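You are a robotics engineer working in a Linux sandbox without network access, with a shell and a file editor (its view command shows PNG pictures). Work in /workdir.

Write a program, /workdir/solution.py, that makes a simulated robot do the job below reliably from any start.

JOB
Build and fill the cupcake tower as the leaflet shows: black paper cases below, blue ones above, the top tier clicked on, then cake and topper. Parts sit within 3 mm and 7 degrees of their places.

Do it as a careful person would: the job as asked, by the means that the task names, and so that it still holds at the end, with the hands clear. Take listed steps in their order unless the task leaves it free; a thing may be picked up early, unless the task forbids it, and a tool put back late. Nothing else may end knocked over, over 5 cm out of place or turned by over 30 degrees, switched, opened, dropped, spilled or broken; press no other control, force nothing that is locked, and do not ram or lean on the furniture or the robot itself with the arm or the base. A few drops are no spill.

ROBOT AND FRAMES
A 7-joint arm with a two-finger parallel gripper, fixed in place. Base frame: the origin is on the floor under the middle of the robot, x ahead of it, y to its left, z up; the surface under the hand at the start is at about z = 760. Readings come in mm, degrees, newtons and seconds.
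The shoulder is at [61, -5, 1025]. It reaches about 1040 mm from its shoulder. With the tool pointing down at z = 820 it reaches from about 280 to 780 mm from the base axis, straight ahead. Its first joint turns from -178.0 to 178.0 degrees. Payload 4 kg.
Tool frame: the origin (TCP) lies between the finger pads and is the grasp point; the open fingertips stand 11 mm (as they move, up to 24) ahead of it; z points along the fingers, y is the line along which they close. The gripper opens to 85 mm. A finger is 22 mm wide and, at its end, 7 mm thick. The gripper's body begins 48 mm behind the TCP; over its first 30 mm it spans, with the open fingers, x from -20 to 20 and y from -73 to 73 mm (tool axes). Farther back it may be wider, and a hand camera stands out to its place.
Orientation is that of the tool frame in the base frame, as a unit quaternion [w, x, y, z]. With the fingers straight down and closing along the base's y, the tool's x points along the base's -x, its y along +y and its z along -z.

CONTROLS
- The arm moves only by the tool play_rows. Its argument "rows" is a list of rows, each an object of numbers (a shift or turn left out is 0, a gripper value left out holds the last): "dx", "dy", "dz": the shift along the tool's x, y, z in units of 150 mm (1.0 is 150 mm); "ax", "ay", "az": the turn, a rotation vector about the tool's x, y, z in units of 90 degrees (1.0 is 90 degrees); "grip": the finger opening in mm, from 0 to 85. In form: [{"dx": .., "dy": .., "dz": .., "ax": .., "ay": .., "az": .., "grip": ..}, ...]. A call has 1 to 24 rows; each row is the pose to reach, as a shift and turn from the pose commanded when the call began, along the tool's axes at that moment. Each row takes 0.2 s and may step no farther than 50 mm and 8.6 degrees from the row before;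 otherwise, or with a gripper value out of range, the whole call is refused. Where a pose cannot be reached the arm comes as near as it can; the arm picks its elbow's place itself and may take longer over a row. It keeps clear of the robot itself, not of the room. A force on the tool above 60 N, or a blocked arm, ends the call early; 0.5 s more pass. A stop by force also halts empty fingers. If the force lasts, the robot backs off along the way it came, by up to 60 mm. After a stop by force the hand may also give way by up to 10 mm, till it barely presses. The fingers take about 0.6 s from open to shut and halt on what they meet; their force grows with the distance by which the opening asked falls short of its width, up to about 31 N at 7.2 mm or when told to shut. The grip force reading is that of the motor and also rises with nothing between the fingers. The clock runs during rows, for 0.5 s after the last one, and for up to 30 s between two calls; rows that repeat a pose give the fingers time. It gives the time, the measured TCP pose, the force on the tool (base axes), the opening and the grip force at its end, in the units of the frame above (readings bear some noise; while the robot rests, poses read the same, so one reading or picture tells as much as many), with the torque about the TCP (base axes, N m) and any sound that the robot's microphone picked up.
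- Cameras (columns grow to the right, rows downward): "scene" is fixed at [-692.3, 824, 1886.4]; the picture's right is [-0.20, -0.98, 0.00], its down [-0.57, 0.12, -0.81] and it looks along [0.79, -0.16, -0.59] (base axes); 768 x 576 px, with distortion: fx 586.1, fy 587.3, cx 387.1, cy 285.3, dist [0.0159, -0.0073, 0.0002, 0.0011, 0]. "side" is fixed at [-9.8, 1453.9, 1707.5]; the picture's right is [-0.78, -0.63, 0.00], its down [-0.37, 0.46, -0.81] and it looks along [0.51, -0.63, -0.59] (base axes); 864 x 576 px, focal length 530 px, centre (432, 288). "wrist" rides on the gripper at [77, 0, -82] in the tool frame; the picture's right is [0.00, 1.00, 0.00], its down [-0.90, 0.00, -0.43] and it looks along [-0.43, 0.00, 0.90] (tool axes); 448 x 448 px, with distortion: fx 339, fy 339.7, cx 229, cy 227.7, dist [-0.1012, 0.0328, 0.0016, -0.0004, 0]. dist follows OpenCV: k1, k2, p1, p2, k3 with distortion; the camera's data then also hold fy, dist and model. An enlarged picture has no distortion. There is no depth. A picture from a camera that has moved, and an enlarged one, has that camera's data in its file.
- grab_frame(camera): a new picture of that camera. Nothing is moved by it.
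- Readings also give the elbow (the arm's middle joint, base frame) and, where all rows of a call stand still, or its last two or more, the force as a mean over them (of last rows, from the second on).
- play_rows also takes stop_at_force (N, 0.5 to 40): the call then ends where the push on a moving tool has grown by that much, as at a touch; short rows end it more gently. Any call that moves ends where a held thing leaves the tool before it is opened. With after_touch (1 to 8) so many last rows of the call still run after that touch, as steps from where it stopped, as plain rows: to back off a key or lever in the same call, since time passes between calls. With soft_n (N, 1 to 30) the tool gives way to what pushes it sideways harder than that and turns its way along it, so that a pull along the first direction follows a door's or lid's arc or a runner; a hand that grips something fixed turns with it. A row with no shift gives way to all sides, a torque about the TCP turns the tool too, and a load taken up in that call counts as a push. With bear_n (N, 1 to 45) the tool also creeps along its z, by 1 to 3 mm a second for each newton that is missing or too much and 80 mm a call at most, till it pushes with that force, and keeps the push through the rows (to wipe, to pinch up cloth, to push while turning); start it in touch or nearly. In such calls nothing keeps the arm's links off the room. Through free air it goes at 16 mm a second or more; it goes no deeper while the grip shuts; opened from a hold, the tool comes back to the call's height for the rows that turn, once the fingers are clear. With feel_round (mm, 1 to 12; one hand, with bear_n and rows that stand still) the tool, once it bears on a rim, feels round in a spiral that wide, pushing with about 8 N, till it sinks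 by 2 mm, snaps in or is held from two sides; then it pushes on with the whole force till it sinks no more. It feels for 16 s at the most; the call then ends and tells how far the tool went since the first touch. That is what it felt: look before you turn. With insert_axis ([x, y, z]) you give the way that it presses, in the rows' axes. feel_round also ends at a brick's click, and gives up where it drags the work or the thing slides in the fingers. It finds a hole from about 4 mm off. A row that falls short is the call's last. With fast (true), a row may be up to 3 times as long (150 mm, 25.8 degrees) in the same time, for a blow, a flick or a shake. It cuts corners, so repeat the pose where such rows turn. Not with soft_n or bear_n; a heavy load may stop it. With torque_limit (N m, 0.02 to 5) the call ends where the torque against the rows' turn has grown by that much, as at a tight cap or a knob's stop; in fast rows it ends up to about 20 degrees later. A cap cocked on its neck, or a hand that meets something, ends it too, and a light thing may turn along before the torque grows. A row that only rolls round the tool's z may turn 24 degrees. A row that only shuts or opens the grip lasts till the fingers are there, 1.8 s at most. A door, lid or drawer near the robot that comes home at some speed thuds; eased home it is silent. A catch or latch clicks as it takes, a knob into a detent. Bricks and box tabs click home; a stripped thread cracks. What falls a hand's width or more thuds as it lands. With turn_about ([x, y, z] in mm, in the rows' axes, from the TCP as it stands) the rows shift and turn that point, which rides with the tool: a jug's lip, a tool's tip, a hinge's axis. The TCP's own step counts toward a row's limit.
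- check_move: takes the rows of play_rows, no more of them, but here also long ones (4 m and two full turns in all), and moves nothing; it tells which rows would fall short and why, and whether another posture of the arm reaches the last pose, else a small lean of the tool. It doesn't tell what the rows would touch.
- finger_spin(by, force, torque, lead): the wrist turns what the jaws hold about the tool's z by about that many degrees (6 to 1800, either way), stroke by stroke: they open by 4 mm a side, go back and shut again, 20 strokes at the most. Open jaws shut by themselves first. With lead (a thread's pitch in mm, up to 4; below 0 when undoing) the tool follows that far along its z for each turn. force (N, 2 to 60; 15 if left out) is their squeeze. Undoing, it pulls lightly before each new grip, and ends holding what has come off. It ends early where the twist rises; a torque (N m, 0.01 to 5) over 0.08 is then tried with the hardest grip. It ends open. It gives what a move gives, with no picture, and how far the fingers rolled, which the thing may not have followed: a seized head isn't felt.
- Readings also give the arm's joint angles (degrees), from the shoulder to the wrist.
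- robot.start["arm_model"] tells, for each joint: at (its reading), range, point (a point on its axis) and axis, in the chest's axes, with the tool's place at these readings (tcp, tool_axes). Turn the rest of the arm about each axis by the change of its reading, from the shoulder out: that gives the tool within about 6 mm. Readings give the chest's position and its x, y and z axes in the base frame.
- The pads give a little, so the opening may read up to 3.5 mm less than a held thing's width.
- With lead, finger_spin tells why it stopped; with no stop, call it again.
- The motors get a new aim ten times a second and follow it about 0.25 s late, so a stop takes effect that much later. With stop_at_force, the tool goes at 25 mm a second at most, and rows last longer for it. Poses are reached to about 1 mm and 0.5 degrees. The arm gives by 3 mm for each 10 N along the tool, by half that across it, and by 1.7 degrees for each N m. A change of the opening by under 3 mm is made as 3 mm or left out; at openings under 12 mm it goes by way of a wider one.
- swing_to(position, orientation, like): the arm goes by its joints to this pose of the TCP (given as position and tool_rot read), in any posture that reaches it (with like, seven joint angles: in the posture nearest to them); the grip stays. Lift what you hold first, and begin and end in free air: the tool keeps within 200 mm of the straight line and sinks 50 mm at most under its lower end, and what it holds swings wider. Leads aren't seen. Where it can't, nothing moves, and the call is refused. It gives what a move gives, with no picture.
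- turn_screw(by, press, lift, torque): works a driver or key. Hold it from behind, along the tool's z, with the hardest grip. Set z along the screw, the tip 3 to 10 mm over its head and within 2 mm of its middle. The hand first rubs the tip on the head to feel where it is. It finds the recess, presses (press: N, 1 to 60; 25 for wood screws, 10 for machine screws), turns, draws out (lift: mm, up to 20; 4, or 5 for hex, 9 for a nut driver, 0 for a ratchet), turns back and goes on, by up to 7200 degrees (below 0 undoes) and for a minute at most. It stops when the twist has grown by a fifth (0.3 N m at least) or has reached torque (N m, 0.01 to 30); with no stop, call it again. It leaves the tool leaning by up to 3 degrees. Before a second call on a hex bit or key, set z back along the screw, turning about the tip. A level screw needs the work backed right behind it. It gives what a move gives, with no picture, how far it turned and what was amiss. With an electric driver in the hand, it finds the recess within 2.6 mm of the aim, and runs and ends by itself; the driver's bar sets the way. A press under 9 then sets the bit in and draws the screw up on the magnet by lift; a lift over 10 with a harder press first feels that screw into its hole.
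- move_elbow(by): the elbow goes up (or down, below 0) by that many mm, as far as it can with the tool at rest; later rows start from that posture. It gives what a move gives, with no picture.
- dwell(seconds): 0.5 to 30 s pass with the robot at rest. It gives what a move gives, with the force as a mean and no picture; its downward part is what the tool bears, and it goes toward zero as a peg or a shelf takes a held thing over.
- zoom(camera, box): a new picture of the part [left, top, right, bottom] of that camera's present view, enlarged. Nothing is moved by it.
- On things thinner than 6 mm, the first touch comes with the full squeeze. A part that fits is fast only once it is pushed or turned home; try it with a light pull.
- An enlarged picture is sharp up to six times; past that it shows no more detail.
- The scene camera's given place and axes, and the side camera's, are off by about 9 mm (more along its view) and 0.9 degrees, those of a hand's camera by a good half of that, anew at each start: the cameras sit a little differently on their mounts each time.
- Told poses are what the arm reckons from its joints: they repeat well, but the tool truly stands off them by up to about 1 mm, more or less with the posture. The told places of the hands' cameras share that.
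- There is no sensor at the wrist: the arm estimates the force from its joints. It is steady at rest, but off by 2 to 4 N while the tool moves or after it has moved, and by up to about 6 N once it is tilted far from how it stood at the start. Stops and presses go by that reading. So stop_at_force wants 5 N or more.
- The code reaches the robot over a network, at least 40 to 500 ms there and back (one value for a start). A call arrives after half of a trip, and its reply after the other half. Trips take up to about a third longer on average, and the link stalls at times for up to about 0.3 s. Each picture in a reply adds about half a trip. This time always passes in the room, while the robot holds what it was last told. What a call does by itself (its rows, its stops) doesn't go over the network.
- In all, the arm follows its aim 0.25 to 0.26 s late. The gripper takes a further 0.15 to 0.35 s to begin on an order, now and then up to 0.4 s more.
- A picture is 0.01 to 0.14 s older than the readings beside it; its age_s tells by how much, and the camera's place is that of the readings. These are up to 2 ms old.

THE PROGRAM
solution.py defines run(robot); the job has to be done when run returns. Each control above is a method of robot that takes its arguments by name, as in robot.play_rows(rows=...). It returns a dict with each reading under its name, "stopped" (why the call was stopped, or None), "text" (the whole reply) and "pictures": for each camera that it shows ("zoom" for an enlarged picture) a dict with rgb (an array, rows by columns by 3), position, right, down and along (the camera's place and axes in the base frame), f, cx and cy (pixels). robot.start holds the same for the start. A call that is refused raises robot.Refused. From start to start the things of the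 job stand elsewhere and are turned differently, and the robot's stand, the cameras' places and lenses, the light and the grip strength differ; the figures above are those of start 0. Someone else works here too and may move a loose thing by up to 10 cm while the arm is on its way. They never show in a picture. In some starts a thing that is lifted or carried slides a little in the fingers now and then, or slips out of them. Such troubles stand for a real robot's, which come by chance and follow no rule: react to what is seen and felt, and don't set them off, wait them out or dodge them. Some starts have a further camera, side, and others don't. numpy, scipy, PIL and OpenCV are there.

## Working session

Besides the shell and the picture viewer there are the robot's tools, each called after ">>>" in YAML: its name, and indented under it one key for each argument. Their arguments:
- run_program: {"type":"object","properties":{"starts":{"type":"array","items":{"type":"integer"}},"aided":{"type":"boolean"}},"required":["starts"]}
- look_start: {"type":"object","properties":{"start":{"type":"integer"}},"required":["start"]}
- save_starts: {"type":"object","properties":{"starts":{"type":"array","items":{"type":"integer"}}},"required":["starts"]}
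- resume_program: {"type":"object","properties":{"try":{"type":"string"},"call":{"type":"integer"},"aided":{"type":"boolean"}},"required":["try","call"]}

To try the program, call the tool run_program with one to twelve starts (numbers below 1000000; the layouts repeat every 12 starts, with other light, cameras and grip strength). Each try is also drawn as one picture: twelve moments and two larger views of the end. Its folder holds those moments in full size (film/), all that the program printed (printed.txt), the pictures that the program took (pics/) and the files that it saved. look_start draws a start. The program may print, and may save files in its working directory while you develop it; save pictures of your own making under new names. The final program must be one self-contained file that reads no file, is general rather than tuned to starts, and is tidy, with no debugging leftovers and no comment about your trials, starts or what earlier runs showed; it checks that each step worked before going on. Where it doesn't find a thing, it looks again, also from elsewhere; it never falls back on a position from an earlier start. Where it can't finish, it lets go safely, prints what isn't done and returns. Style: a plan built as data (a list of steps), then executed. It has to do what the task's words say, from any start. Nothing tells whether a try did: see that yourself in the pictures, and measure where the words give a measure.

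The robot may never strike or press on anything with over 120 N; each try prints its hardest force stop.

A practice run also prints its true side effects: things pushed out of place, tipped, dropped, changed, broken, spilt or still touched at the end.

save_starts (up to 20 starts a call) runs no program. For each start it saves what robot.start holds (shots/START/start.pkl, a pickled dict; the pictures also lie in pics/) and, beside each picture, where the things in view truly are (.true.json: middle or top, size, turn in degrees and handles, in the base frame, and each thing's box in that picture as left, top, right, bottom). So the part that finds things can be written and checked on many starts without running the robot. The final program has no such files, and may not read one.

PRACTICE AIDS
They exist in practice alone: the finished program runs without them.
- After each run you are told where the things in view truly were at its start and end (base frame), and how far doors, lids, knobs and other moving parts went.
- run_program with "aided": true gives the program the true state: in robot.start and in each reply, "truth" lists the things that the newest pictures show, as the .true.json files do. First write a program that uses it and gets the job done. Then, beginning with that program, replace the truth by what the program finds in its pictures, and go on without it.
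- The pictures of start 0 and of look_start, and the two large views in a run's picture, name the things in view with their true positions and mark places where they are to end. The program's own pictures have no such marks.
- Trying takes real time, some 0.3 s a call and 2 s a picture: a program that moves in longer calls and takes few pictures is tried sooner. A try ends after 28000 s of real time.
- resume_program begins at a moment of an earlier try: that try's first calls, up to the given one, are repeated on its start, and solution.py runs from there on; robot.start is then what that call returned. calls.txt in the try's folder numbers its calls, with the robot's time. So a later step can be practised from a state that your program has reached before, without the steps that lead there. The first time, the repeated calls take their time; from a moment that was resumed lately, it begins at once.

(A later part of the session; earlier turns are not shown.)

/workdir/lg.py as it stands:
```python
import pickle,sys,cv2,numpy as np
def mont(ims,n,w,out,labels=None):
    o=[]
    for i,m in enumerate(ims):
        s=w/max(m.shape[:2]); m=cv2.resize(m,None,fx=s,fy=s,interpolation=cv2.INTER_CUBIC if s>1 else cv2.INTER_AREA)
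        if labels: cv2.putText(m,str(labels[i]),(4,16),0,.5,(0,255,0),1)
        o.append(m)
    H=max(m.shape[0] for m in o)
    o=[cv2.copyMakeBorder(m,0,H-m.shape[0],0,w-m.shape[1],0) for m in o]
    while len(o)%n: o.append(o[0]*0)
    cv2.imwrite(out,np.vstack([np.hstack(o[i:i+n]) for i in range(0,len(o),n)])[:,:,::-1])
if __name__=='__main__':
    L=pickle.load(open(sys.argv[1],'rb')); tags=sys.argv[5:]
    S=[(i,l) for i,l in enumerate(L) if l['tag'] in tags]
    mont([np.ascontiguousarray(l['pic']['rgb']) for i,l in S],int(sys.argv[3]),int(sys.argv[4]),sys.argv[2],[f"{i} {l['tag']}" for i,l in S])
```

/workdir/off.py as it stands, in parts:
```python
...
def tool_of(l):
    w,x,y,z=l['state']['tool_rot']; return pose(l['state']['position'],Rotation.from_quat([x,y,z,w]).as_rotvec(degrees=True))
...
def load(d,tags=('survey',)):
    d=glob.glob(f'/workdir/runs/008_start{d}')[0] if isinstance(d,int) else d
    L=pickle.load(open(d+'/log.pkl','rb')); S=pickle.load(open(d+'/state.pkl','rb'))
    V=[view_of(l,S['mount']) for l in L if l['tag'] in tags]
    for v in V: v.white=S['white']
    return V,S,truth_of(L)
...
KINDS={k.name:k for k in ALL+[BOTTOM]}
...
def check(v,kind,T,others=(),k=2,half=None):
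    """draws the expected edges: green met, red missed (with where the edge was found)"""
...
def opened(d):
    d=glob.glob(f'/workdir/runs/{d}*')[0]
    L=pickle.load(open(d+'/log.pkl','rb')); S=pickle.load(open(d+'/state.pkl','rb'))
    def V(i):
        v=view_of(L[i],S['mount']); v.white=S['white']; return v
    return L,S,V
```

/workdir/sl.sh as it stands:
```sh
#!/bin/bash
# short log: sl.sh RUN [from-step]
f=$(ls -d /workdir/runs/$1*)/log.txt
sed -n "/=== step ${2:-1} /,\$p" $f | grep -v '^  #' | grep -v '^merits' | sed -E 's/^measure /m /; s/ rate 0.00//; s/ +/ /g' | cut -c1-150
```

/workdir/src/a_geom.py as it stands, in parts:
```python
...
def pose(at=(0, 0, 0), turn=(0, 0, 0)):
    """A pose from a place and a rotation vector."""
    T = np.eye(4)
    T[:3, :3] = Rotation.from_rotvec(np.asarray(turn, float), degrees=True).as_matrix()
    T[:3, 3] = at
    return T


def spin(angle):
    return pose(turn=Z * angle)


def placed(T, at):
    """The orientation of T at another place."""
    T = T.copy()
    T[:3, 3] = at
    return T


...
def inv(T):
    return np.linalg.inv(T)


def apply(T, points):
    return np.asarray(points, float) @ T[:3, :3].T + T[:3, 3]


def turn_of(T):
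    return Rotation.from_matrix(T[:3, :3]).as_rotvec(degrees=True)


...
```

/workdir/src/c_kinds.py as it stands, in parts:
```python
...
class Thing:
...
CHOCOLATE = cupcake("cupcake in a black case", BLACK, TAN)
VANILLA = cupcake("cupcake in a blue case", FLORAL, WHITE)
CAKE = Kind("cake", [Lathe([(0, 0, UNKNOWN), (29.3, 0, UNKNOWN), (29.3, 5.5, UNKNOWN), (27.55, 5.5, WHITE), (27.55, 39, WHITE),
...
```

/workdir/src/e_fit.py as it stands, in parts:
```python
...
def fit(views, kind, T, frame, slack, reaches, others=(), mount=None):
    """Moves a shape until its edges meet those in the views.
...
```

```bash
cd /workdir; ./sl.sh 024 1 | sed -E 's/(cupcake in a )?black case/B/; s/ blue case/ V/' | grep -v '^m .*bottom tier' | cut -c1-135
```

```text
=== step 1 red banded pillar call 36
m anded pillar [536.9 205.7 769.5] y0.0 t0.1 d [ 0.3 -0.4 0.2] [0.1 0. 0. ] met 1.00 rate 0.99
load 0 anded pillar [-1.5 0.5 63.8] y-105.3 t179.0 d [-1.4 0.4 -0.4] [-0.2 -1. -0. ] met 1.00
peg yaw 37.5
load 0 anded pillar [-1.8 0.7 64. ] y-142.8 t178.9 d [-0.3 0.2 0.2] [-0.1 -0.1 -0. ] met 1.00
peg yaw -1.5
short 0.6961239314779277
m anded pillar [424.1 472.7 796.2] y137.4 t0.4 d [0.4 0.3 0.1] [0.3 0.2 0. ] met 1.00 rate 1.01
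judge [0.4 0.3 0.1] turn 0.4
=== step 2 B call 60
m a B [118.4 660.8 769.4] y-16.8 t0.6 d [-0.2 -0.5 0.1] [0.5 0.3 0.8] met 0.88 rate 0.79
load 0 a B [ 0.2 0.3 35.5] y-29.8 t179.4 d [ 0.3 0.4 -0.9] [-0. -0.4 0.1] met 0.87
load 0 a B [ 0.8 0.4 34. ] y-29.8 t179.0 d [ 0.9 0.4 -2.5] [-0. -0.8 0.1] met 0.92
short 0.3328678910478402
load 0 a B [ 2.7 0.6 35.7] y-29.9 t177.3 d [2.5 0.3 0.2] [-0. 3.2 -0. ] met 0.93
m a B [480.4 419.7 784.1] y-43.8 t1.4 d [ 0.8 -1.3 0.8] [-0.7 -1.2 -1.3] met 0.79 rate 0.74
judge [ 0.8 -1.3 0.8] turn 1.9
=== step 3 B call 81
m a B [297.1 602.5 769.1] y36.8 t0.8 d [ 0.2 -0.5 -0.2] [0.1 0.8 0.6] met 0.97 rate 0.81
load 0 a B [ 0.3 0.3 37.6] y120.2 t179.1 d [0.3 0.4 1.2] [-0.9 -0.4 -0.2] met 0.72
load 0 a B [ 0.4 0.5 37.4] y120.4 t178.6 d [0.3 0.6 1. ] [-1.3 -0.6 0.1] met 0.79
short -0.6035043104720899
load 0 a B [-0.5 0.2 36.2] y120.6 t178.6 d [-0.7 -0.1 -1.4] [-0. -0.7 0.4] met 0.82
load 0 a B [ 4.5 0.5 39.3] y121.2 t171.9 d [4.2 0.2 1.7] [-0.2 8.6 1.2] met 0.73
m a B [494.6 495.3 783.8] y-46.3 t1.0 d [-1.5 0. 0.4] [ 0.1 1. -3.6] met 0.87 rate 0.84
judge [-1.5 0. 0.4] turn 3.8
=== step 4 B call 102
m a B [165. 595.2 769.1] y-33.5 t0.8 d [-0.3 -0.1 -0.2] [0.8 0.2 1.4] met 0.89 rate 0.81
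load 0 a B [-0.2 -0.4 36.2] y119.8 t179.4 d [-0.3 -0.4 -0.3] [ 0.2 -0.2 -0.3] met 0.93
short -0.6573427243280321
load 0 a B [-1. -0.3 35.9] y120.0 t178.4 d [-0.8 0.2 -0.3] [ 0.1 -1.1 0.2] met 0.84
load 0 a B [ 3.1 -0.4 36.3] y120.6 t175.5 d [3.3 0.1 0.1] [0.1 5. 0.9] met 0.71
m a B [439.4 547.7 784.3] y-42.9 t1.8 d [-1.1 1.2 0.9] [ 1.2 1.4 -0.3] met 0.86 rate 0.81
judge [-1.1 1.2 0.9] turn 1.8
=== step 5 B call 122
m a B [ 25.9 703.9 769.5] y47.1 t0.4 d [ 1.2 -1.4 0.2] [-0.4 -0.1 1.7] met 0.98 rate 0.70
load 0 a B [-5.7 -0.4 35.9] y74.5 t170.4 d [-0.3 -0.5 0.5] [ 0.3 0.4 -0.5] met 0.93
short -0.9634049852033968
load 0 a B [-6.5 -0.1 34.6] y74.5 t169.3 d [-0.8 0.3 -1.3] [ 0.2 -1. -0. ] met 0.91
m a B [367.3 523.5 784.2] y-42.9 t1.1 d [-0.2 -0.2 0.9] [ 0.3 1. -0.5] met 0.83 rate 0.84
judge [-0.2 -0.2 0.9] turn 1.2
=== step 6 B call 142
m a B [271.3 704. 769.3] y-42.4 t0.1 d [-0.8 -0.6 -0. ] [-0. 0.1 2.7] met 0.94 rate 0.79
load 0 a B [-6.1 -0.4 34.6] y134.3 t169.9 d [-0.8 -0.3 -1.1] [ 0.1 0.2 -0.5] met 0.93
short -0.12635416453872494
load 0 a B [-6.7 -0.7 34.3] y134.1 t168.7 d [-0.6 -0.3 -0.3] [ 0.1 -1.3 0. ] met 0.90
m a B [351.1 450.2 783.6] y-43.1 t0.7 d [-0.1 0.9 0.4] [ 0.2 0.6 -0.5] met 0.88 rate 0.73
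judge [-0.1 0.9 0.4] turn 0.8
=== step 7 B call 162
m a B [162.6 810.4 769.5] y-79.7 t0.1 d [-0.4 -0.9 0.2] [-0.1 -0.1 1.9] met 1.00 rate 0.77
load 0 a B [-9.9 -0.4 45.2] y-179.6 t162.0 d [ 0.2 -0.4 0. ] [-0.1 0.1 0.1] met 0.90
load 0 a B [-10.2 -0.1 45.2] y-179.7 t161.9 d [ 0. 0. -0.] [-0. 0. 0.] met 0.00
short -0.4881672670818489
load 0 a B [-9.8 -0.4 44.6] y-180.0 t162.0 d [ 0.1 0.1 -0.6] [-0. -0.1 -0.4] met 0.81
load 0 a B [-9.9 -0.4 45.2] y-179.6 t162.0 d [-0. 0. -0.] [ 0. 0. -0.] met 0.00
m a B [405.8 398. 783.7] y-42.3 t1.4 d [-1.4 -0.1 0.5] [-0.1 1.4 0.3] met 0.84 rate 0.72
judge [-1.4 -0.1 0.5] turn 1.4
=== step 8 middle tier call 184
m middle tier [605.1 306.2 769.1] y44.1 t0.0 d [ 0.2 -0.4 -0.2] [0. 0. 0.] met 0.81 rate 0.96
load 0 middle tier [ 0.2 -0.4 35.7] y119.9 t179.5 d [-0.2 -0.4 -0.5] [-0.1 0.2 0. ] met 0.79
load 0 middle tier [ 0.2 -0.5 35.7] y119.9 t179.5 d [-0.2 -0.4 -0.5] [-0.1 0.2 0. ] met 0.79
TROUBLE the tower isn't where it was
load 0 middle tier [ 0.2 -0.5 35.7] y119.9 t179.6 d [-0. -0. -0.] [-0. -0. 0.] met 0.79
load 0 middle tier [ 0.2 -0.5 35.7] y119.9 t179.6 d [-0. -0. -0.] [-0. -0. 0.] met 0.78
short 0.4840571713916688
m middle tier [423.7 472.4 858.4] y-41.8 t0.8 d [-0.2 0.1 -0.2] [-0.8 0. 1.1] met 0.12 rate 0.10
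m middle tier [422.6 468.6 861.9] y-40.8 t1.8 d [-1.4 -3.7 3.3] [-1.8 0.1 2.1] met 0.15 rate 0.09
m middle tier [605.1 307.1 769.4] y43.8 t0.0 d [-0.1 -0. 0.1] [-0. 0. 0.] met 0.83 rate 0.98
load 0 middle tier [-0.2 -0.4 36.9] y-149.7 t179.9 d [ 0.4 -0.4 0.5] [0.1 0.1 0.2] met 0.79
load 0 middle tier [-0.2 -0.4 36.9] y-149.7 t180.0 d [ 0.4 -0.4 0.5] [0.1 0.1 0.2] met 0.79
short -0.8069784997463785
m middle tier [423.9 472. 858.4] y-42.8 t0.1 d [ 0. -0.2 -0.1] [-0.1 0.1 0.1] met 0.87 rate 1.00
judge [ 0. -0.2 -0.1] turn 0.2
=== step 9 blue banded pillar call 254
m anded pillar [409. 277.7 760.6] y0.0 t0.0 d [ 0.3 -0.1 0.3] [0. 0. 0.] met 1.00 rate 0.91
load 0 anded pillar [-0.4 0. 63.1] y-90.1 t179.3 d [-0.6 0.3 0.1] [-0. -0.5 0. ] met 0.81
load 0 anded pillar [-0.5 -0. 63.1] y-90.1 t179.3 d [-0.6 0.2 0.1] [ 0. -0.6 0.1] met 0.81
m middle tier [423.9 472.5 858.2] y-42.8 t0.0 d [-0.1 0.2 -0.4] [ 0. -0. 0.] met 0.78 rate 0.81
short 11.735967677592043
twist 8 11.834781486839574
twist 16 12.236267694370667
twist 24 11.73775628654164
twist 32 11.634817854317475
twist 40 11.33664446633054
twist 48 10.937814004421398
twist 56 8.03487980475063
short 0.3364185455864117
m middle tier [423.6 472.7 858.1] y-42.4 t0.2 d [-0.2 0.2 -0.1] [ 0.2 -0. 0.4] met 0.85 rate 0.87
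dragged 0.5021669967462827
m anded pillar [423.4 473.1 882.1] y47.1 t0.2 d [-0.4 0.7 -0.1] [-0.2 -0. -0. ] met 1.00 rate 0.86
judge [-0.2 0.5 -0. ] turn 0.2
=== step 10 cupcake in a V call 283
m a V [195.3 523. 769.5] y64.9 t0.4 d [-0.3 0.8 0.2] [-0.3 0.3 1.1] met 0.95 rate 0.87
load 0 a V [ 0.1 0.1 35.5] y45.1 t179.6 d [-0.3 0.2 -0.4] [0.2 0.4 0.3] met 0.80
load 0 a V [-0.2 0.1 36.2] y45.3 t179.3 d [-0.5 0.2 0.3] [0.2 0.7 0.5] met 0.82
m middle tier [423.8 473. 858.1] y-42.3 t0.2 d [ 0.2 0.4 -0. ] [-0. -0.1 0.7] met 0.88 rate 0.63
short -0.33450038710032004
load 0 a V [-0.1 0.2 35.8] y45.0 t179.4 d [-0.2 0.1 0.3] [ 0.1 0.1 -0.1] met 0.73
load 0 a V [ 4.2 0.5 37.9] y45.1 t172.0 d [4.1 0.4 2.3] [-0.3 7.7 -0.2] met 0.84
m a V [475.4 474. 864.4] y-42.2 t1.8 d [-0.4 -1.5 1.3] [-1.7 0.3 0.7] met 0.86 rate 0.88
judge [-0.4 -1.5 1.3] turn 1.9
=== step 11 cupcake in a V call 303
m a V [217.4 649. 769. ] y-62.1 t0.8 d [-1.1 -0.6 -0.3] [0. 0.8 0.3] met 0.88 rate 0.83
load 0 a V [-0.7 -0. 35.6] y119.8 t179.3 d [-0.4 -0. -0.5] [-0.2 -0.7 0. ] met 0.82
load 0 a V [-0.6 -0. 35.4] y120.1 t179.1 d [-0.3 -0.1 -0.7] [-0.2 -0.8 0.3] met 0.80
m middle tier [423.6 472.8 858.1] y-42.0 t0.1 d [-0.2 -0.2 0. ] [-0.1 0. 0.2] met 0.87 rate 0.55
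short -0.4858435504015688
load 0 a V [-1.4 -0.3 35.8] y119.8 t178.0 d [-0.8 -0.3 0.2] [ 0.2 -1.3 -0. ] met 0.80
load 0 a V [-1.6 -0.3 35.6] y119.8 t177.6 d [-1. -0.3 0.1] [ 0.3 -1.7 -0. ] met 0.80
m a V [420. 524.6 863.3] y-43.7 t1.2 d [-0.9 -0.2 0.2] [-0.7 1. -0.8] met 0.89 rate 0.91
judge [-0.9 -0.2 0.2] turn 1.5
=== step 12 cupcake in a V call 323
m a V [110. 756.2 769.3] y-30.6 t0.0 d [-0. 0. 0.] [-0. 0. -0.] met 0.00 rate 0.06
m a V [110. 756.2 769.3] y-30.6 t0.0 d [-0. 0. 0.] [-0. 0. -0.] met 0.00 rate 0.05
m a V [109.8 755.7 769.2] y-30.5 t0.2 d [-0.2 -0.5 -0.1] [-0.2 0.1 0. ] met 0.00 rate 0.05
TROUBLE the cupcake in a V is no longer where it was
m middle tier [423.9 472.8 858.3] y-41.8 t0.2 d [0.3 0.1 0.2] [-0.2 0.2 0.2] met 0.82 rate 0.77
m a V [371.7 469.4 861.1] y-42.9 t1.7 d [-0.2 -0.5 -2.2] [-1.2 1.1 -0. ] met 0.16 rate 0.23
m a V [371.3 469.1 860.3] y-43.1 t4.3 d [-0.5 -0.9 -3.1] [-2.8 3.2 -0.2] met 0.15 rate 0.23
m a V [ 54.9 688.7 769.5] y-27.9 t0.3 d [ 0.5 -0.1 0.2] [ 0.2 -0.2 -0.9] met 0.98 rate 0.88
TROUBLE the arm was stopped on its way: stopped in row 1: the held thing left the tool; the commanded pose is now the measured one
load 0 a V [ 0.1 0.1 35.4] y-119.4 t179.6 d [-0.1 0.1 -0. ] [-0.1 0.1 0.3] met 1.00
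short -0.5861851988710214
m middle tier [423.8 472.8 858.3] y-41.8 t0.3 d [-0.1 -0. -0. ] [-0. 0.2 0.1] met 0.81 rate 0.76
m a V [371.8 469.4 861.5] y-42.9 t1.0 d [ 0.1 -0.5 -1.8] [-1. 0.3 0. ] met 0.15 rate 0.23
m a V [371.6 468.8 860.6] y-43.0 t4.6 d [-0.2 -1.1 -2.7] [-3.7 2.6 -0.1] met 0.14 rate 0.23
m a V [ 54.8 688.5 769.4] y-27.2 t0.3 d [ 0.5 -0.1 0.1] [ 0.2 -0.2 -1. ] met 0.98 rate 0.89
load 0 a V [-1.3 -0.2 35.4] y-119.7 t179.2 d [-0.9 -0.3 -0.6] [-0.5 -0.6 0.4] met 0.56
load 0 a V [-3.5 -0.6 36.3] y-117.5 t177.8 d [-3.1 -0.6 0.3] [-0.3 -2.3 2.5] met 0.79
m middle tier [424.1 472.8 858.1] y-41.6 t0.4 d [ 0.3 -0. -0.2] [-0. 0.1 0.2] met 0.84 rate 0.79
short -0.7509488896016592
load 0 a V [-2.2 -0.4 36. ] y-118.3 t179.5 d [ 1.3 0.3 -0.3] [ 0.3 1.7 -0.7] met 0.80
load 0 a V [-3.5 -0.6 36.3] y-117.5 t177.8 d [ 0. -0. -0.] [ 0. -0. -0.] met 0.00
m a V [371.3 467.8 866.5] y-40.6 t6.7 d [-0.7 -2. 3.4] [-6.5 1.7 2.2] met 0.90 rate 0.89
judge [-0.7 -2. 3.4] turn 7.1
m a V [368.8 468. 866.4] y-39.6 t7.9 d [-2.5 0.3 -0.1] [0.5 3.6 0.9] met 0.84 rate 0.91
m a V [366.8 468.2 866.3] y-39.1 t9.4 d [-2. 0.2 -0.1] [0. 2.2 0.5] met 1.00 rate 0.77
load 0 a V [ 0.8 -0.4 35.8] y45.0 t178.4 d [ 0.6 -0.5 0.2] [ 0.4 1.3 -0.2] met 0.90
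m middle tier [422.8 472.9 858.3] y-41.2 t0.4 d [-1.3 0. 0.2] [0.1 0. 0.4] met 0.89 rate 0.49
short -0.008871694731737989
load 0 a V [ 0.8 -0.4 35.8] y45.0 t178.4 d [ 0. -0. 0.] [0. 0. 0.] met 0.00
load 0 a V [ 0.8 -0.4 35.8] y45.0 t178.4 d [ 0. -0. 0.] [0. 0. 0.] met 0.00
load 20 a V [11.3 -0.4 33.7] y47.0 t158.4 d [10.5 0. -2.1] [-0. 20. -0.] met 0.00
load -20 a V [-9.8 -0.4 34.2] y46.5 t161.6 d [-10.6 0. -1.6] [ 0. -20. 0.] met 0.00
load 40 a V [20.4 -0.4 28.1] y53.1 t138.4 d [19.6 -0. -7.7] [-0. 40. 0.] met 0.00
load -40 a V [-19.2 -0.4 29.1] y52.0 t141.6 d [-20. -0. -6.7] [ 0. -40. 0.] met 0.00
load 60 a V [27.1 -0.4 19.7] y64.4 t118.4 d [ 26.3 -0. -16.1] [-0. 60. 0.] met 0.00
load -60 a V [-26.3 -0.4 21.1] y62.5 t121.6 d [-27.1 -0. -14.7] [ 0. -60. 0.] met 0.00
TROUBLE the cupcake in a V has slipped
load 0 a V [ 0.9 -0.3 35. ] y44.9 t178.0 d [ 0.1 0.1 -0.9] [ 0.2 0.4 -0. ] met 0.32
load 0 a V [ 0.8 -0.4 35.8] y45.0 t178.4 d [ 0. -0. 0.] [0. 0. 0.] met 0.00
load 20 a V [11.3 -0.4 33.7] y47.0 t158.4 d [10.5 0. -2.1] [-0. 20. -0.] met 0.00
load -20 a V [-9.8 -0.4 34.2] y46.5 t161.6 d [-10.6 0. -1.6] [ 0. -20. 0.] met 0.00
load 40 a V [20.4 -0.4 28.1] y53.1 t138.4 d [19.6 -0. -7.7] [-0. 40. 0.] met 0.00
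load -40 a V [-19.2 -0.4 29.1] y52.0 t141.6 d [-20. -0. -6.7] [ 0. -40. 0.] met 0.00
load 60 a V [27.1 -0.4 19.7] y64.4 t118.4 d [ 26.3 -0. -16.1] [-0. 60. 0.] met 0.00
load -60 a V [-26.3 -0.4 21.1] y62.5 t121.6 d [-27.1 -0. -14.7] [ 0. -60. 0.] met 0.00
m middle tier [422.8 472.8 858.2] y-41.5 t0.3 d [ 0.1 -0.1 -0. ] [-0.1 -0.1 -0.3] met 0.64 rate 0.60
m a V [372.5 468.1 864. ] y-43.6 t0.9 d [ 1.6 -1.5 0.7] [-0.9 -0.2 -0.7] met 0.86 rate 0.91
judge [ 1.6 -1.5 0.7] turn 1.2
=== step 13 cupcake in a V call 457
m a V [216.8 757.3 769.6] y-67.5 t0.0 d [-0.3 0.2 0.3] [0. 0. 0.9] met 1.00 rate 0.83
load 0 a V [-9.1 -0.2 34.3] y133.1 t162.4 d [ 0.2 -0.2 0.2] [ 0. 0.3 -0.6] met 0.85
load 0 a V [-9.3 -0. 34.1] y133.6 t162.1 d [0. 0. 0.] [ 0. 0. -0.] met 0.00
m middle tier [423. 472.8 858.2] y-41.4 t0.3 d [ 0.1 0. -0. ] [0. 0. 0.1] met 1.00 rate 0.19
short -0.33140661617346723
load 0 a V [-9.1 -0.3 33.7] y132.9 t162.0 d [-0.1 -0.1 -0.6] [ 0.2 -0.4 -0.1] met 0.83
load 0 a V [-9.1 -0.2 34.3] y133.1 t162.4 d [-0. -0. 0.] [0. 0. 0.] met 0.00
m a V [424.3 420.6 863.9] y-42.8 t2.2 d [-2. -0.2 0.6] [-0.4 2.1 0.2] met 0.92 rate 0.90
judge [-2. -0.2 0.6] turn 2.2
=== step 14 top tier call 478
m top tier [709.5 186.8 769.1] y0.0 t0.2 d [-0.4 -0.2 -0.2] [0.1 0.2 0. ] met 1.00 rate 1.01
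load 0 top tier [ 0.1 -0.5 48. ] y150.2 t179.5 d [-0.4 -0.5 0.1] [ 0.3 -0.1 -0. ] met 0.97
m middle tier [423. 472.8 858.2] y-41.4 t0.3 d [ 0. -0. -0.] [ 0. 0. -0.] met 0.00 rate 0.14
TROUBLE the tower isn't where it was
load 0 top tier [ 0.1 -0.5 47.8] y150.2 t179.5 d [-0. -0. -0.1] [-0. 0. 0.] met 0.95
short -0.08404792461999477
m middle tier [422.9 472.7 858.2] y-40.5 t0.3 d [-0.1 -0. -0. ] [-0. -0.1 0.9] met 0.85 rate 0.23
m top tier [422.9 473.2 944.7] y-42.9 t3.5 d [0. 0.4 0.5] [ 2.8 -2. -0. ] met 0.08 rate 0.21
m top tier [417.6 473.8 949.7] y-42.9 t1.8 d [-5.3 1. 5.5] [ 0.7 -1.7 -0. ] met 0.09 rate 0.21
m top tier [709.2 188.2 769.3] y0.0 t0.1 d [-0.3 0.1 0. ] [0. 0.1 0. ] met 1.00 rate 1.00
load 0 top tier [ 0.2 -0.3 47.3] y150.1 t179.8 d [ 0.6 -0.2 -0.2] [0. 0. 0.] met 0.95
m middle tier [422.9 472.7 858.2] y-40.5 t0.3 d [ 0. 0. -0.] [-0. 0. -0.] met 0.00 rate 0.14
short 1.4474266678348613
m top tier [423.9 473.7 944.2] y2.1 t0.2 d [1. 1. 0.] [-0.1 0.1 0. ] met 0.98 rate 0.99
judge [1. 1. 0.] turn 0.2
=== step 15 cake call 564
TROUBLE no cake is to be seen
m top tier [422.9 472.7 944.2] y2.1 t0.0 d [0. 0. 0.] [ 0. -0. 0.] met 0.00
m cake [423.1 471.6 963.5] y-42.9 t0.9 d [ 0.2 -1.2 -0.7] [-0.7 -0.5 -0. ] met 0.09 rate 0.76
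m cake [420. 472.2 964.9] y-42.9 t1.1 d [-2.9 -0.5 0.7] [-1.1 0.1 0. ] met 0.17 rate 0.71
TROUBLE no cake is to be seen
m top tier [422.9 472.7 944.2] y2.1 t0.0 d [0. 0. 0.] [ 0. -0. 0.] met 0.00
m cake [420.9 473.1 962.8] y-42.9 t2.7 d [-2. 0.3 -1.4] [1.9 2. 0. ] met 0.19 rate 0.79
m cake [422.3 471.8 965.3] y-43.0 t3.0 d [-0.6 -0.9 1.1] [ 0.8 -2.9 -0. ] met 0.16 rate 0.67
m cake [582.1 138.9 769.2] y0.0 t0.3 d [-0.6 1. -0.1] [0.2 0.3 0. ] met 1.00 rate 1.00
load 0 cake [ 0.2 0.2 29.8] y150.1 t179.5 d [ 0.1 0.1 -0.6] [0.2 0.3 0. ] met 0.71
load 0 cake [ 0. 0.1 29.9] y150.1 t179.5 d [-0.1 0.1 -0.5] [0.3 0.3 0. ] met 0.71
m top tier [423.7 473.2 944.2] y2.1 t0.0 d [0.8 0.4 0. ] [-0. 0. 0.] met 0.90 rate 0.94
short 0.40502562735230185
load 0 cake [-0.2 -0.1 30.3] y150.2 t179.8 d [-0.4 -0.3 0.5] [ 0. -0.7 0.1] met 0.39
load 0 cake [ 0.2 0.2 29.8] y150.1 t179.5 d [-0. 0. 0.] [-0. 0. -0.] met 0.00
load 20 cake [ 5.8 -0. 26. ] y149.0 t164.1 d [ 5.6 -0.2 -3.8] [ 0.2 15.4 -0.1] met 0.18
load -20 cake [-8.3 0.2 28.4] y148.6 t160.5 d [-8.5 0. -1.4] [ 0. -20. 0.] met 0.00
load 40 cake [15.8 0.3 22.8] y143.3 t139.6 d [15.6 0.1 -7. ] [-0.2 39.9 0.4] met 0.00
load -40 cake [-15.8 0.2 24.1] y143.3 t140.5 d [-16. 0. -5.7] [ 0. -40. -0.] met 0.00
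load 60 cake [21.6 0.2 17.2] y130.5 t119.5 d [ 21.4 -0. -12.6] [ 0. 60. -0.] met 0.00
load -60 cake [-21.4 0.2 17.6] y131.5 t120.5 d [-21.6 0. -12.2] [ -0. -60. 0.] met 0.00
TROUBLE the cake has slipped
load 0 cake [-0.2 -0.1 30.3] y150.2 t179.7 d [-0.4 -0.3 0.6] [ 0. -0.8 0.1] met 0.43
load 0 cake [ 0.2 0.2 29.8] y150.1 t179.5 d [-0. 0. 0.] [-0. 0. -0.] met 0.00
load 20 cake [ 5.8 -0. 26. ] y149.0 t164.0 d [ 5.6 -0.2 -3.8] [ 0.2 15.4 -0.1] met 0.18
load -20 cake [-8.3 0.2 28.4] y148.6 t160.5 d [-8.5 0. -1.4] [ 0. -20. 0.] met 0.00
load 40 cake [15.8 0.3 22.8] y143.3 t139.6 d [15.6 0.1 -7. ] [-0.2 39.9 0.4] met 0.00
load -40 cake [-15.8 0.2 24.1] y143.3 t140.5 d [-16. 0. -5.7] [ 0. -40. -0.] met 0.00
load 60 cake [21.6 0.2 17.2] y130.5 t119.5 d [ 21.4 -0. -12.6] [ 0. 60. -0.] met 0.00
load -60 cake [-21.4 0.2 17.6] y131.5 t120.5 d [-21.6 0. -12.2] [ -0. -60. 0.] met 0.00
m top tier [423.7 473.2 944.2] y2.1 t0.0 d [ 0. 0. -0.] [ 0. 0. -0.] met 0.00
m cake [424.2 472.2 964.5] y-42.9 t0.8 d [ 0.4 -1. 0.3] [-0.8 0.4 0. ] met 0.48 rate 1.01
m cake [424.2 472.1 964.5] y-42.9 t0.9 d [ 0.4 -1. 0.3] [-0.8 0.4 0. ] met 0.48 rate 1.01
TROUBLE no cake is to be seen
m top tier [423.7 473.2 944.2] y2.1 t0.0 d [ 0. 0. -0.] [ 0. 0. -0.] met 0.00
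m cake [424.3 472.5 964.6] y-42.9 t0.5 d [ 0.6 -0.6 0.4] [-0.5 0.2 0. ] met 0.47 rate 0.99
m cake [424.8 472.5 964.7] y-42.9 t0.7 d [ 1. -0.7 0.5] [-0.5 -0.5 -0. ] met 0.45 rate 1.01
TROUBLE no cake is to be seen
m top tier [423.7 473.2 944.2] y2.1 t0.0 d [ 0. 0. -0.] [ 0. 0. -0.] met 0.00
m cake [424.1 472.8 964.2] y-42.9 t0.7 d [ 0.4 -0.4 -0. ] [-0.3 0.7 0. ] met 0.47 rate 1.00
m cake [424.3 472.7 964.2] y-42.9 t0.6 d [ 0.6 -0.5 0. ] [-0.4 0.5 0. ] met 0.47 rate 1.00
TROUBLE no cake is to be seen
FAILED no cake is to be seen
```

```bash
cd /workdir; grep -n "pic \|=== \|TROUBLE" runs/024_start36/log.txt | awk '/===|TROUBLE/{printf "\n%s %s %s %s: ", $1,$2,$3,$4; next}{printf "%s:%s ", $4, substr($5,1,2)}' | cut -c1-420
```

```text
1:=== step 0 bottom: 0:ca 1:ca 2:ca 3:ca 4:ca 5:ca 6:ca 7:ca 8:ca 9:ca 10:su 11:su 12:su 13:su 14:su 15:su 16:su 17:su 
38:=== step 1 red: 18:ho 19:lo 20:lo 21:ba 22:af 23:af 
73:=== step 2 cupcake: 24:ho 25:lo 26:ba 27:lo 28:af 29:af 
104:=== step 3 cupcake: 30:ho 31:lo 32:ba 33:lo 34:af 35:af 
136:=== step 4 cupcake: 36:ho 37:lo 38:ba 39:lo 40:af 41:af 
166:=== step 5 cupcake: 42:ho 43:lo 44:ba 45:lo 46:af 47:af 
195:=== step 6 cupcake: 48:ho 49:lo 50:ba 51:lo 52:af 53:af 
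224:=== step 7 cupcake: 54:ho 55:lo 56:ba 57:lo 58:af 59:af 
257:=== step 8 middle: 60:ho 61:lo 62:ba 
274:TROUBLE the tower isn't: 63:lo 64:re 65:re 66:re 67:re 68:su 69:su 70:su 71:su 72:su 73:su 74:su 75:su 76:ho 77:lo 78:ba 79:af 80:af 
348:=== step 9 blue: 81:ho 82:lo 83:ba 84:ba 85:af 86:af 
396:=== step 10 cupcake: 87:ho 88:lo 89:ba 90:lo 91:af 92:af 
427:=== step 11 cupcake: 93:ho 94:lo 95:ba 96:lo 97:af 98:af 
458:=== step 12 cupcake: 99:ho 100:ho 
468:TROUBLE the cupcake in: 101:re 102:re 103:re 104:re 105:su 106:su 107:su 108:su 109:su 110:su 111:su 112:su 113:ho 
513:TROUBLE the arm was: 114:lo 115:re 116:re 117:re 118:re 119:su 120:su 121:su 122:su 123:su 124:su 125:su 126:su 127:ho 128:lo 129:ba 130:lo 131:af 132:af 133:af 134:af 135:ho 136:lo 137:ba 138:lo 
619:TROUBLE the cupcake in: 139:lo 140:re 141:re 142:re 143:re 
645:=== step 13 cupcake: 144:ho 145:lo 146:ba 147:lo 148:af 149:af 
677:=== step 14 top: 150:ho 151:lo 152:ba 
693:TROUBLE the tower isn't: 153:lo 154:re 155:re 156:re 157:re 158:su 159:su 160:su 161:su 162:su 163:su 164:su 165:su 166:su 167:su 168:su 169:su 170:su 171:su 172:su 173:su 174:ho 175:lo 176:ba 177:af 178:af 
781:=== step 15 cake: 
782:TROUBLE no cake is: 179:re 180:re 181:su 182:su 183:su 184:su 185:su 186:su 187:su 188:su 189:su 190:su 191:su 192:su 193:su 194:su 195:su 196:su 
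830:TROUBLE no cake is: 197:re 198:re 199:su 200:su 201:su 202:su 203:su 204:su 205:su 206:su 207:su 208:su 209:su 210:su 211:su 212:su 213:su 214:su 215:ho 216:lo 217:ba 218:lo 
907:TROUBLE the cake has: 219:lo 220:re 221:re 222:su 223:su 224:su 225:su 226:su 227:su 228:su 229:su 230:su 231:su 232:su 233:su 234:su 235:su 236:su 237:su 
964:TROUBLE no cake is: 238:re 239:re 240:su 241:su 242:su 243:su 244:su 245:su 246:su 247:su 248:su 249:su 250:su 251:su 252:su 253:su 254:su 255:su 
1010:TROUBLE no cake is: 256:re 257:re 258:su 259:su 260:su 261:su 262:su 263:su 264:su 265:su 266:su 267:su 268:su 269:su 270:su 271:su 272:su 273:su 
1056:TROUBLE no cake is: 
```

View /workdir/runs/024_start36/film.png

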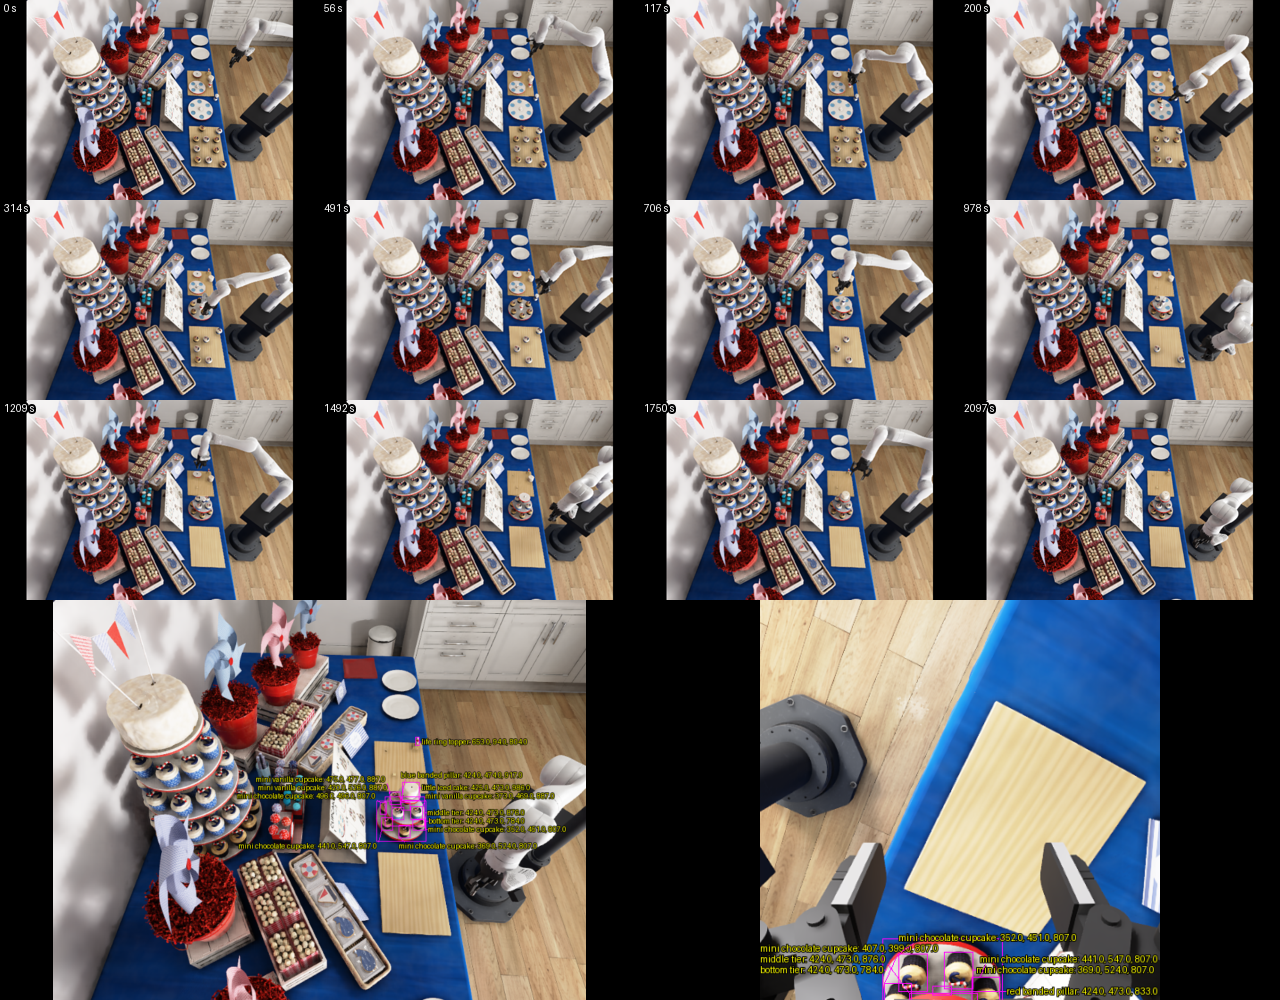

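```bash
cd /workdir && python3 - <<'E'
from off import *
L,S,V=opened('024')
I=[62,128,130,136,138,146,152,176,179,216,217,218,220,221,160,161,162,163]
mont([V(i).rgb.copy() for i in I],6,270,'v/a.png',I); print(S['white'])
E
```

```text
[1.         0.97777007 0.96272848]
```

View /workdir/v/a.png

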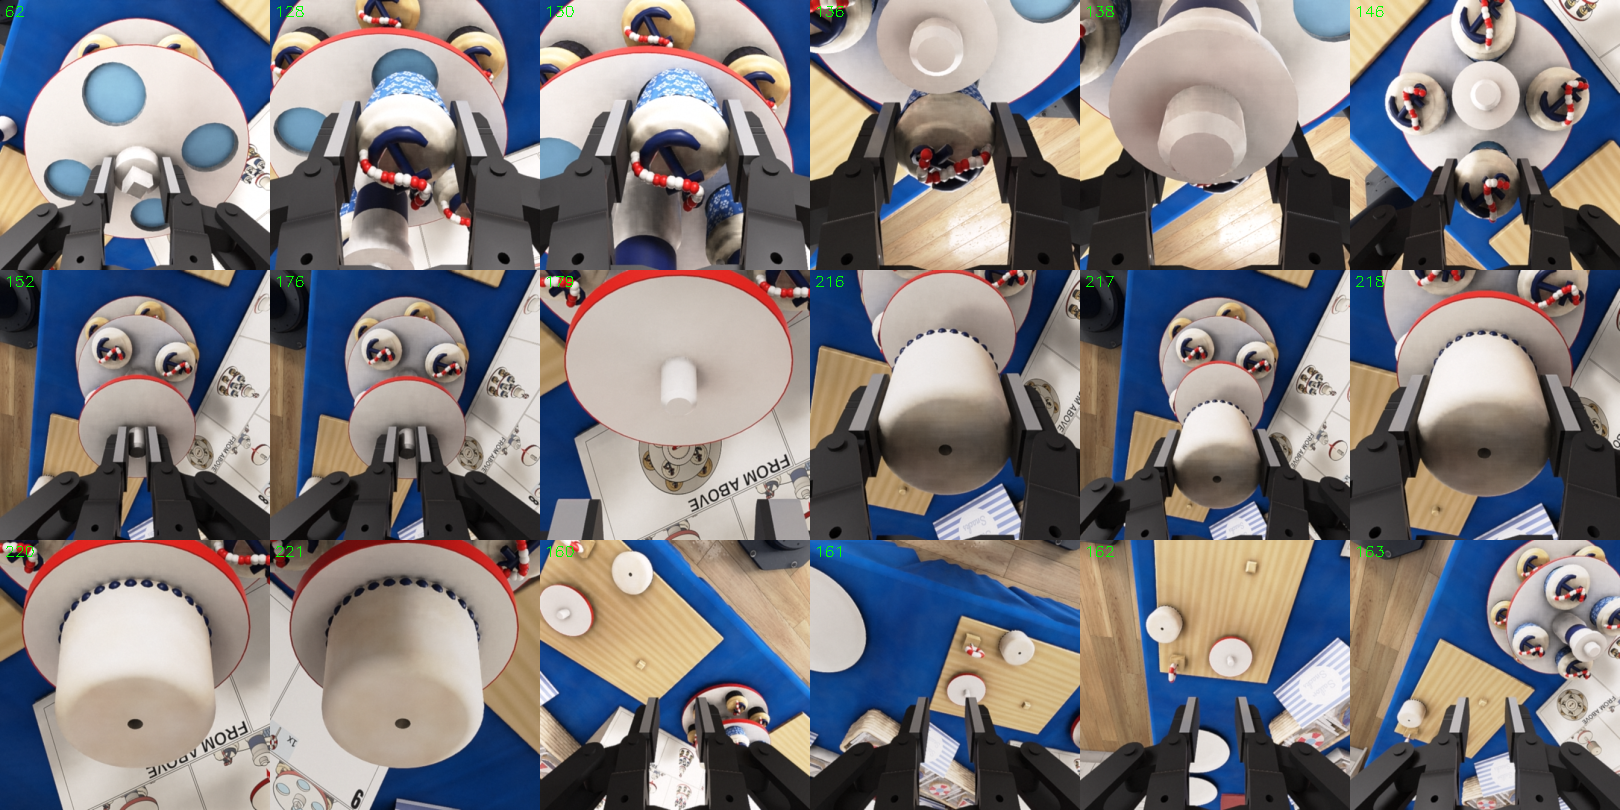

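```bash
cd /workdir && cat > o27.py <<'E'
from off import *
np.set_printoptions(suppress=True,linewidth=200,precision=1)
L,S,V=opened('024'); sn=pickle.load(open('runs/024_start36/snaps.pkl','rb'))
ims=[]
def H(at,yaw,pitch): # in-hand pose from the log
    return pose(at)@pose(turn=Y*pitch)@spin(yaw)@pose(turn=X*180)
for step,i,kind,h in ((12,128,VANILLA,H((-.4,0,36),-119.6,0)),(12,130,VANILLA,H((-.4,0,36),-119.6,0)),(3,31,CHOCOLATE,H((0,0,36.4),120.4,0)),(3,33,CHOCOLATE,H((0,0,36.4),120.4,0)),(10,88,VANILLA,H((0.4,0,35.9),45,0)),(10,90,VANILLA,H((.4,0,35.9),45,0))):
    th=[Thing(KINDS[n],T,s) for n,T,s in sn[step]['things'] if s]; tl=tool_of(L[i]); op=L[i]['state']['opening']
    sq=tl@np.diag([1,(op+1)/45,1,1])@h
    for slack,reaches in (([.8, .4, 2.5, .7, 2.5, 1.5], (4, 2, 1, 1)), ([4, .5, 8, 1, 10, 4], (13, 8, 4, 2, 1))):
        F,met,_=fit([V(i)],kind,sq,placed(tl,apply(tl,Z*5)),slack,reaches,th); G=inv(tl)@F@inv(sq)@tl@h
        print(i,op,G[:3,3]-h[:3,3],turn_of(G@inv(h)),'%.2f'%met); ims.append(check(V(i),kind,F,th))
mont(ims,4,400,'v/a.png')
E
python3 o27.py; grep -n -A14 "pic 127 " runs/024_start36/log.txt | cut -c1-170; grep -A8 "pic 113 " runs/024_start36/log.txt | cut -c1-220
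```

```text
128 40.6 [-1.7 -0.3 -0.7] [-0.4 -1.7  0.4] 0.50
128 40.6 [-3.1 -0.5  0.4] [-0.3 -2.2  2.4] 0.76
130 40.6 [-0.7 -0.4 -0.5] [0.2 0.3 0.2] 0.86
130 40.6 [ 5.4 -0.5  0.3] [ 0.4  9.6 -0.8] 0.94
31 41.3 [0.3 0.3 1.3] [-0.8 -0.5 -0.1] 0.72
31 41.3 [0.4 0.5 1. ] [-1.3 -0.7  0.1] 0.82
33 41.3 [-0.2 -0.3 -0. ] [-0.  -0.7  0.3] 0.70
33 41.3 [4.4 0.2 4.1] [-0.3  8.9  1.7] 0.73
88 41.7 [-0.3  0.2 -0.4] [0.2 0.2 0.2] 0.80
88 41.7 [-0.6  0.2  0.3] [0.3 0.6 0.5] 0.83
90 41.3 [-0.3  0.1 -0.3] [0.4 0.4 0.2] 0.68
90 41.3 [3.8 0.5 1.9] [-0.   8.  -0.1] 0.84
558:  #406 pic 127 hover [142, 134, 312, 304]
559-measure  a blue case [ 54.8 688.5 769.4] y-27.2 t0.3 d [ 0.5 -0.1  0.1] [ 0.2 -0.2 -1. ] met 0.98 rate 0.89
560-  #407 play 2   993.5 [54.4, 688.5, 859.5] j [83, 66, -32, 34, 30, 84, 112] F [-1.3, -1.4, 0.2] o 65.1 0.1  
561-  #408 play 5  {'stop_at_force': 7} 996.7 [54.5, 688.0, 804.9] j [82, 69, -32, 39, 30, 78, 111] F [-0.6, -0.9, 0.8] o 65.1 0.2  
562-  #409 play 20 g=40.7  1002.2 [54.3, 688.1, 805.4] j [82, 69, -32, 39, 30, 77, 111] F [-0.7, -0.9, 1.9] o 40.6 2.1  ['mean force: [-0.67, -0.93, 1.65]']
563-  #410 play 4   1004.1 [54.1, 688.4, 833.2] j [82, 67, -32, 37, 30, 81, 112] F [-0.1, -1.5, -0.4] o 40.6 1.0  
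564-  #411 play 5   1006.1 [54.3, 688.6, 929.0] j [85, 65, -32, 23, 29, 95, 116] F [-0.6, -1.1, -0.5] o 40.6 1.2  
565-  #412 play 20   1011.1 [371.3, 470.7, 928.5] j [40, 44, -34, 70, 24, 73, 125] F [0.0, -1.0, 1.0] o 40.6 1.6  
566-  #413 pic 128 load [78, 150, 376, 448]
567-load 0  a blue case [-1.3 -0.2 35.4] y-119.7 t179.2 d [-0.9 -0.3 -0.6] [-0.5 -0.6  0.4] met 0.56 rate 0.00
568-load 0  a blue case [-3.5 -0.6 36.3] y-117.5 t177.8 d [-3.1 -0.6  0.3] [-0.3 -2.3  2.5] met 0.79 rate 0.00
569-  #414 pic 129 base [0, 0, 448, 448]
570-measure middle tier [424.1 472.8 858.1] y-41.6 t0.4 d [ 0.3 -0.  -0.2] [-0.   0.1  0.2] met 0.84 rate 0.79
571-  #415 play 2  {'stop_at_force': 8} 1015.2 [370.9, 470.8, 908.1] j [40, 47, -34, 69, 24, 73, 127] F [-1.1, -1.4, 1.4] o 40.6 1.5  
572-  #416 play 1  {'stop_at_force': 6} 1016.5 [370.2, 470.7, 898.8] j [40, 48, -34, 70, 24, 72, 126] F [-2.3, -0.5, 2.4] o 40.6 1.4  
  #361 pic 113 hover [143, 134, 313, 304]
measure  a blue case [ 54.9 688.7 769.5] y-27.9 t0.3 d [ 0.5 -0.1  0.2] [ 0.2 -0.2 -0.9] met 0.98 rate 0.88
  #362 play 2   875.8 [54.8, 688.1, 859.7] j [82, 67, -33, 33, 31, 85, 112] F [-0.2, -1.3, 0.7] o 65.1 0.0  
  #363 play 5  {'stop_at_force': 7} 878.9 [55.0, 688.5, 804.9] j [82, 69, -33, 38, 31, 78, 111] F [-1.3, -1.4, 0.7] o 65.1 0.0  
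  #364 play 20 g=40.7  884.5 [54.9, 688.5, 804.9] j [82, 69, -33, 39, 31, 77, 110] F [-0.9, -1.5, 1.4] o 40.6 1.7  ['mean force: [-0.99, -1.45, 1.2]']
  #365 play 4   886.2 [54.8, 688.5, 833.1] j [82, 67, -33, 37, 31, 80, 111] F [-1.3, -1.7, 0.3] o 40.6 1.2  
  #366 play 5   888.2 [55.0, 688.5, 928.7] j [85, 65, -33, 24, 30, 95, 115] F [-0.9, -1.8, 0.2] o 40.6 1.6  
  #367 play 20   889.4 [66.2, 679.5, 929.4] j [83, 62, -33, 29, 29, 92, 114] F [-1.6, -1.6, 0.3] o 40.6 1.4 stopped in row 1: the held thing left the tool; the commanded pose is now the measured one ['stopped in row 1: t
TROUBLE the arm was stopped on its way: stopped in row 1: the held thing left the tool; the commanded pose is now the measured one
```

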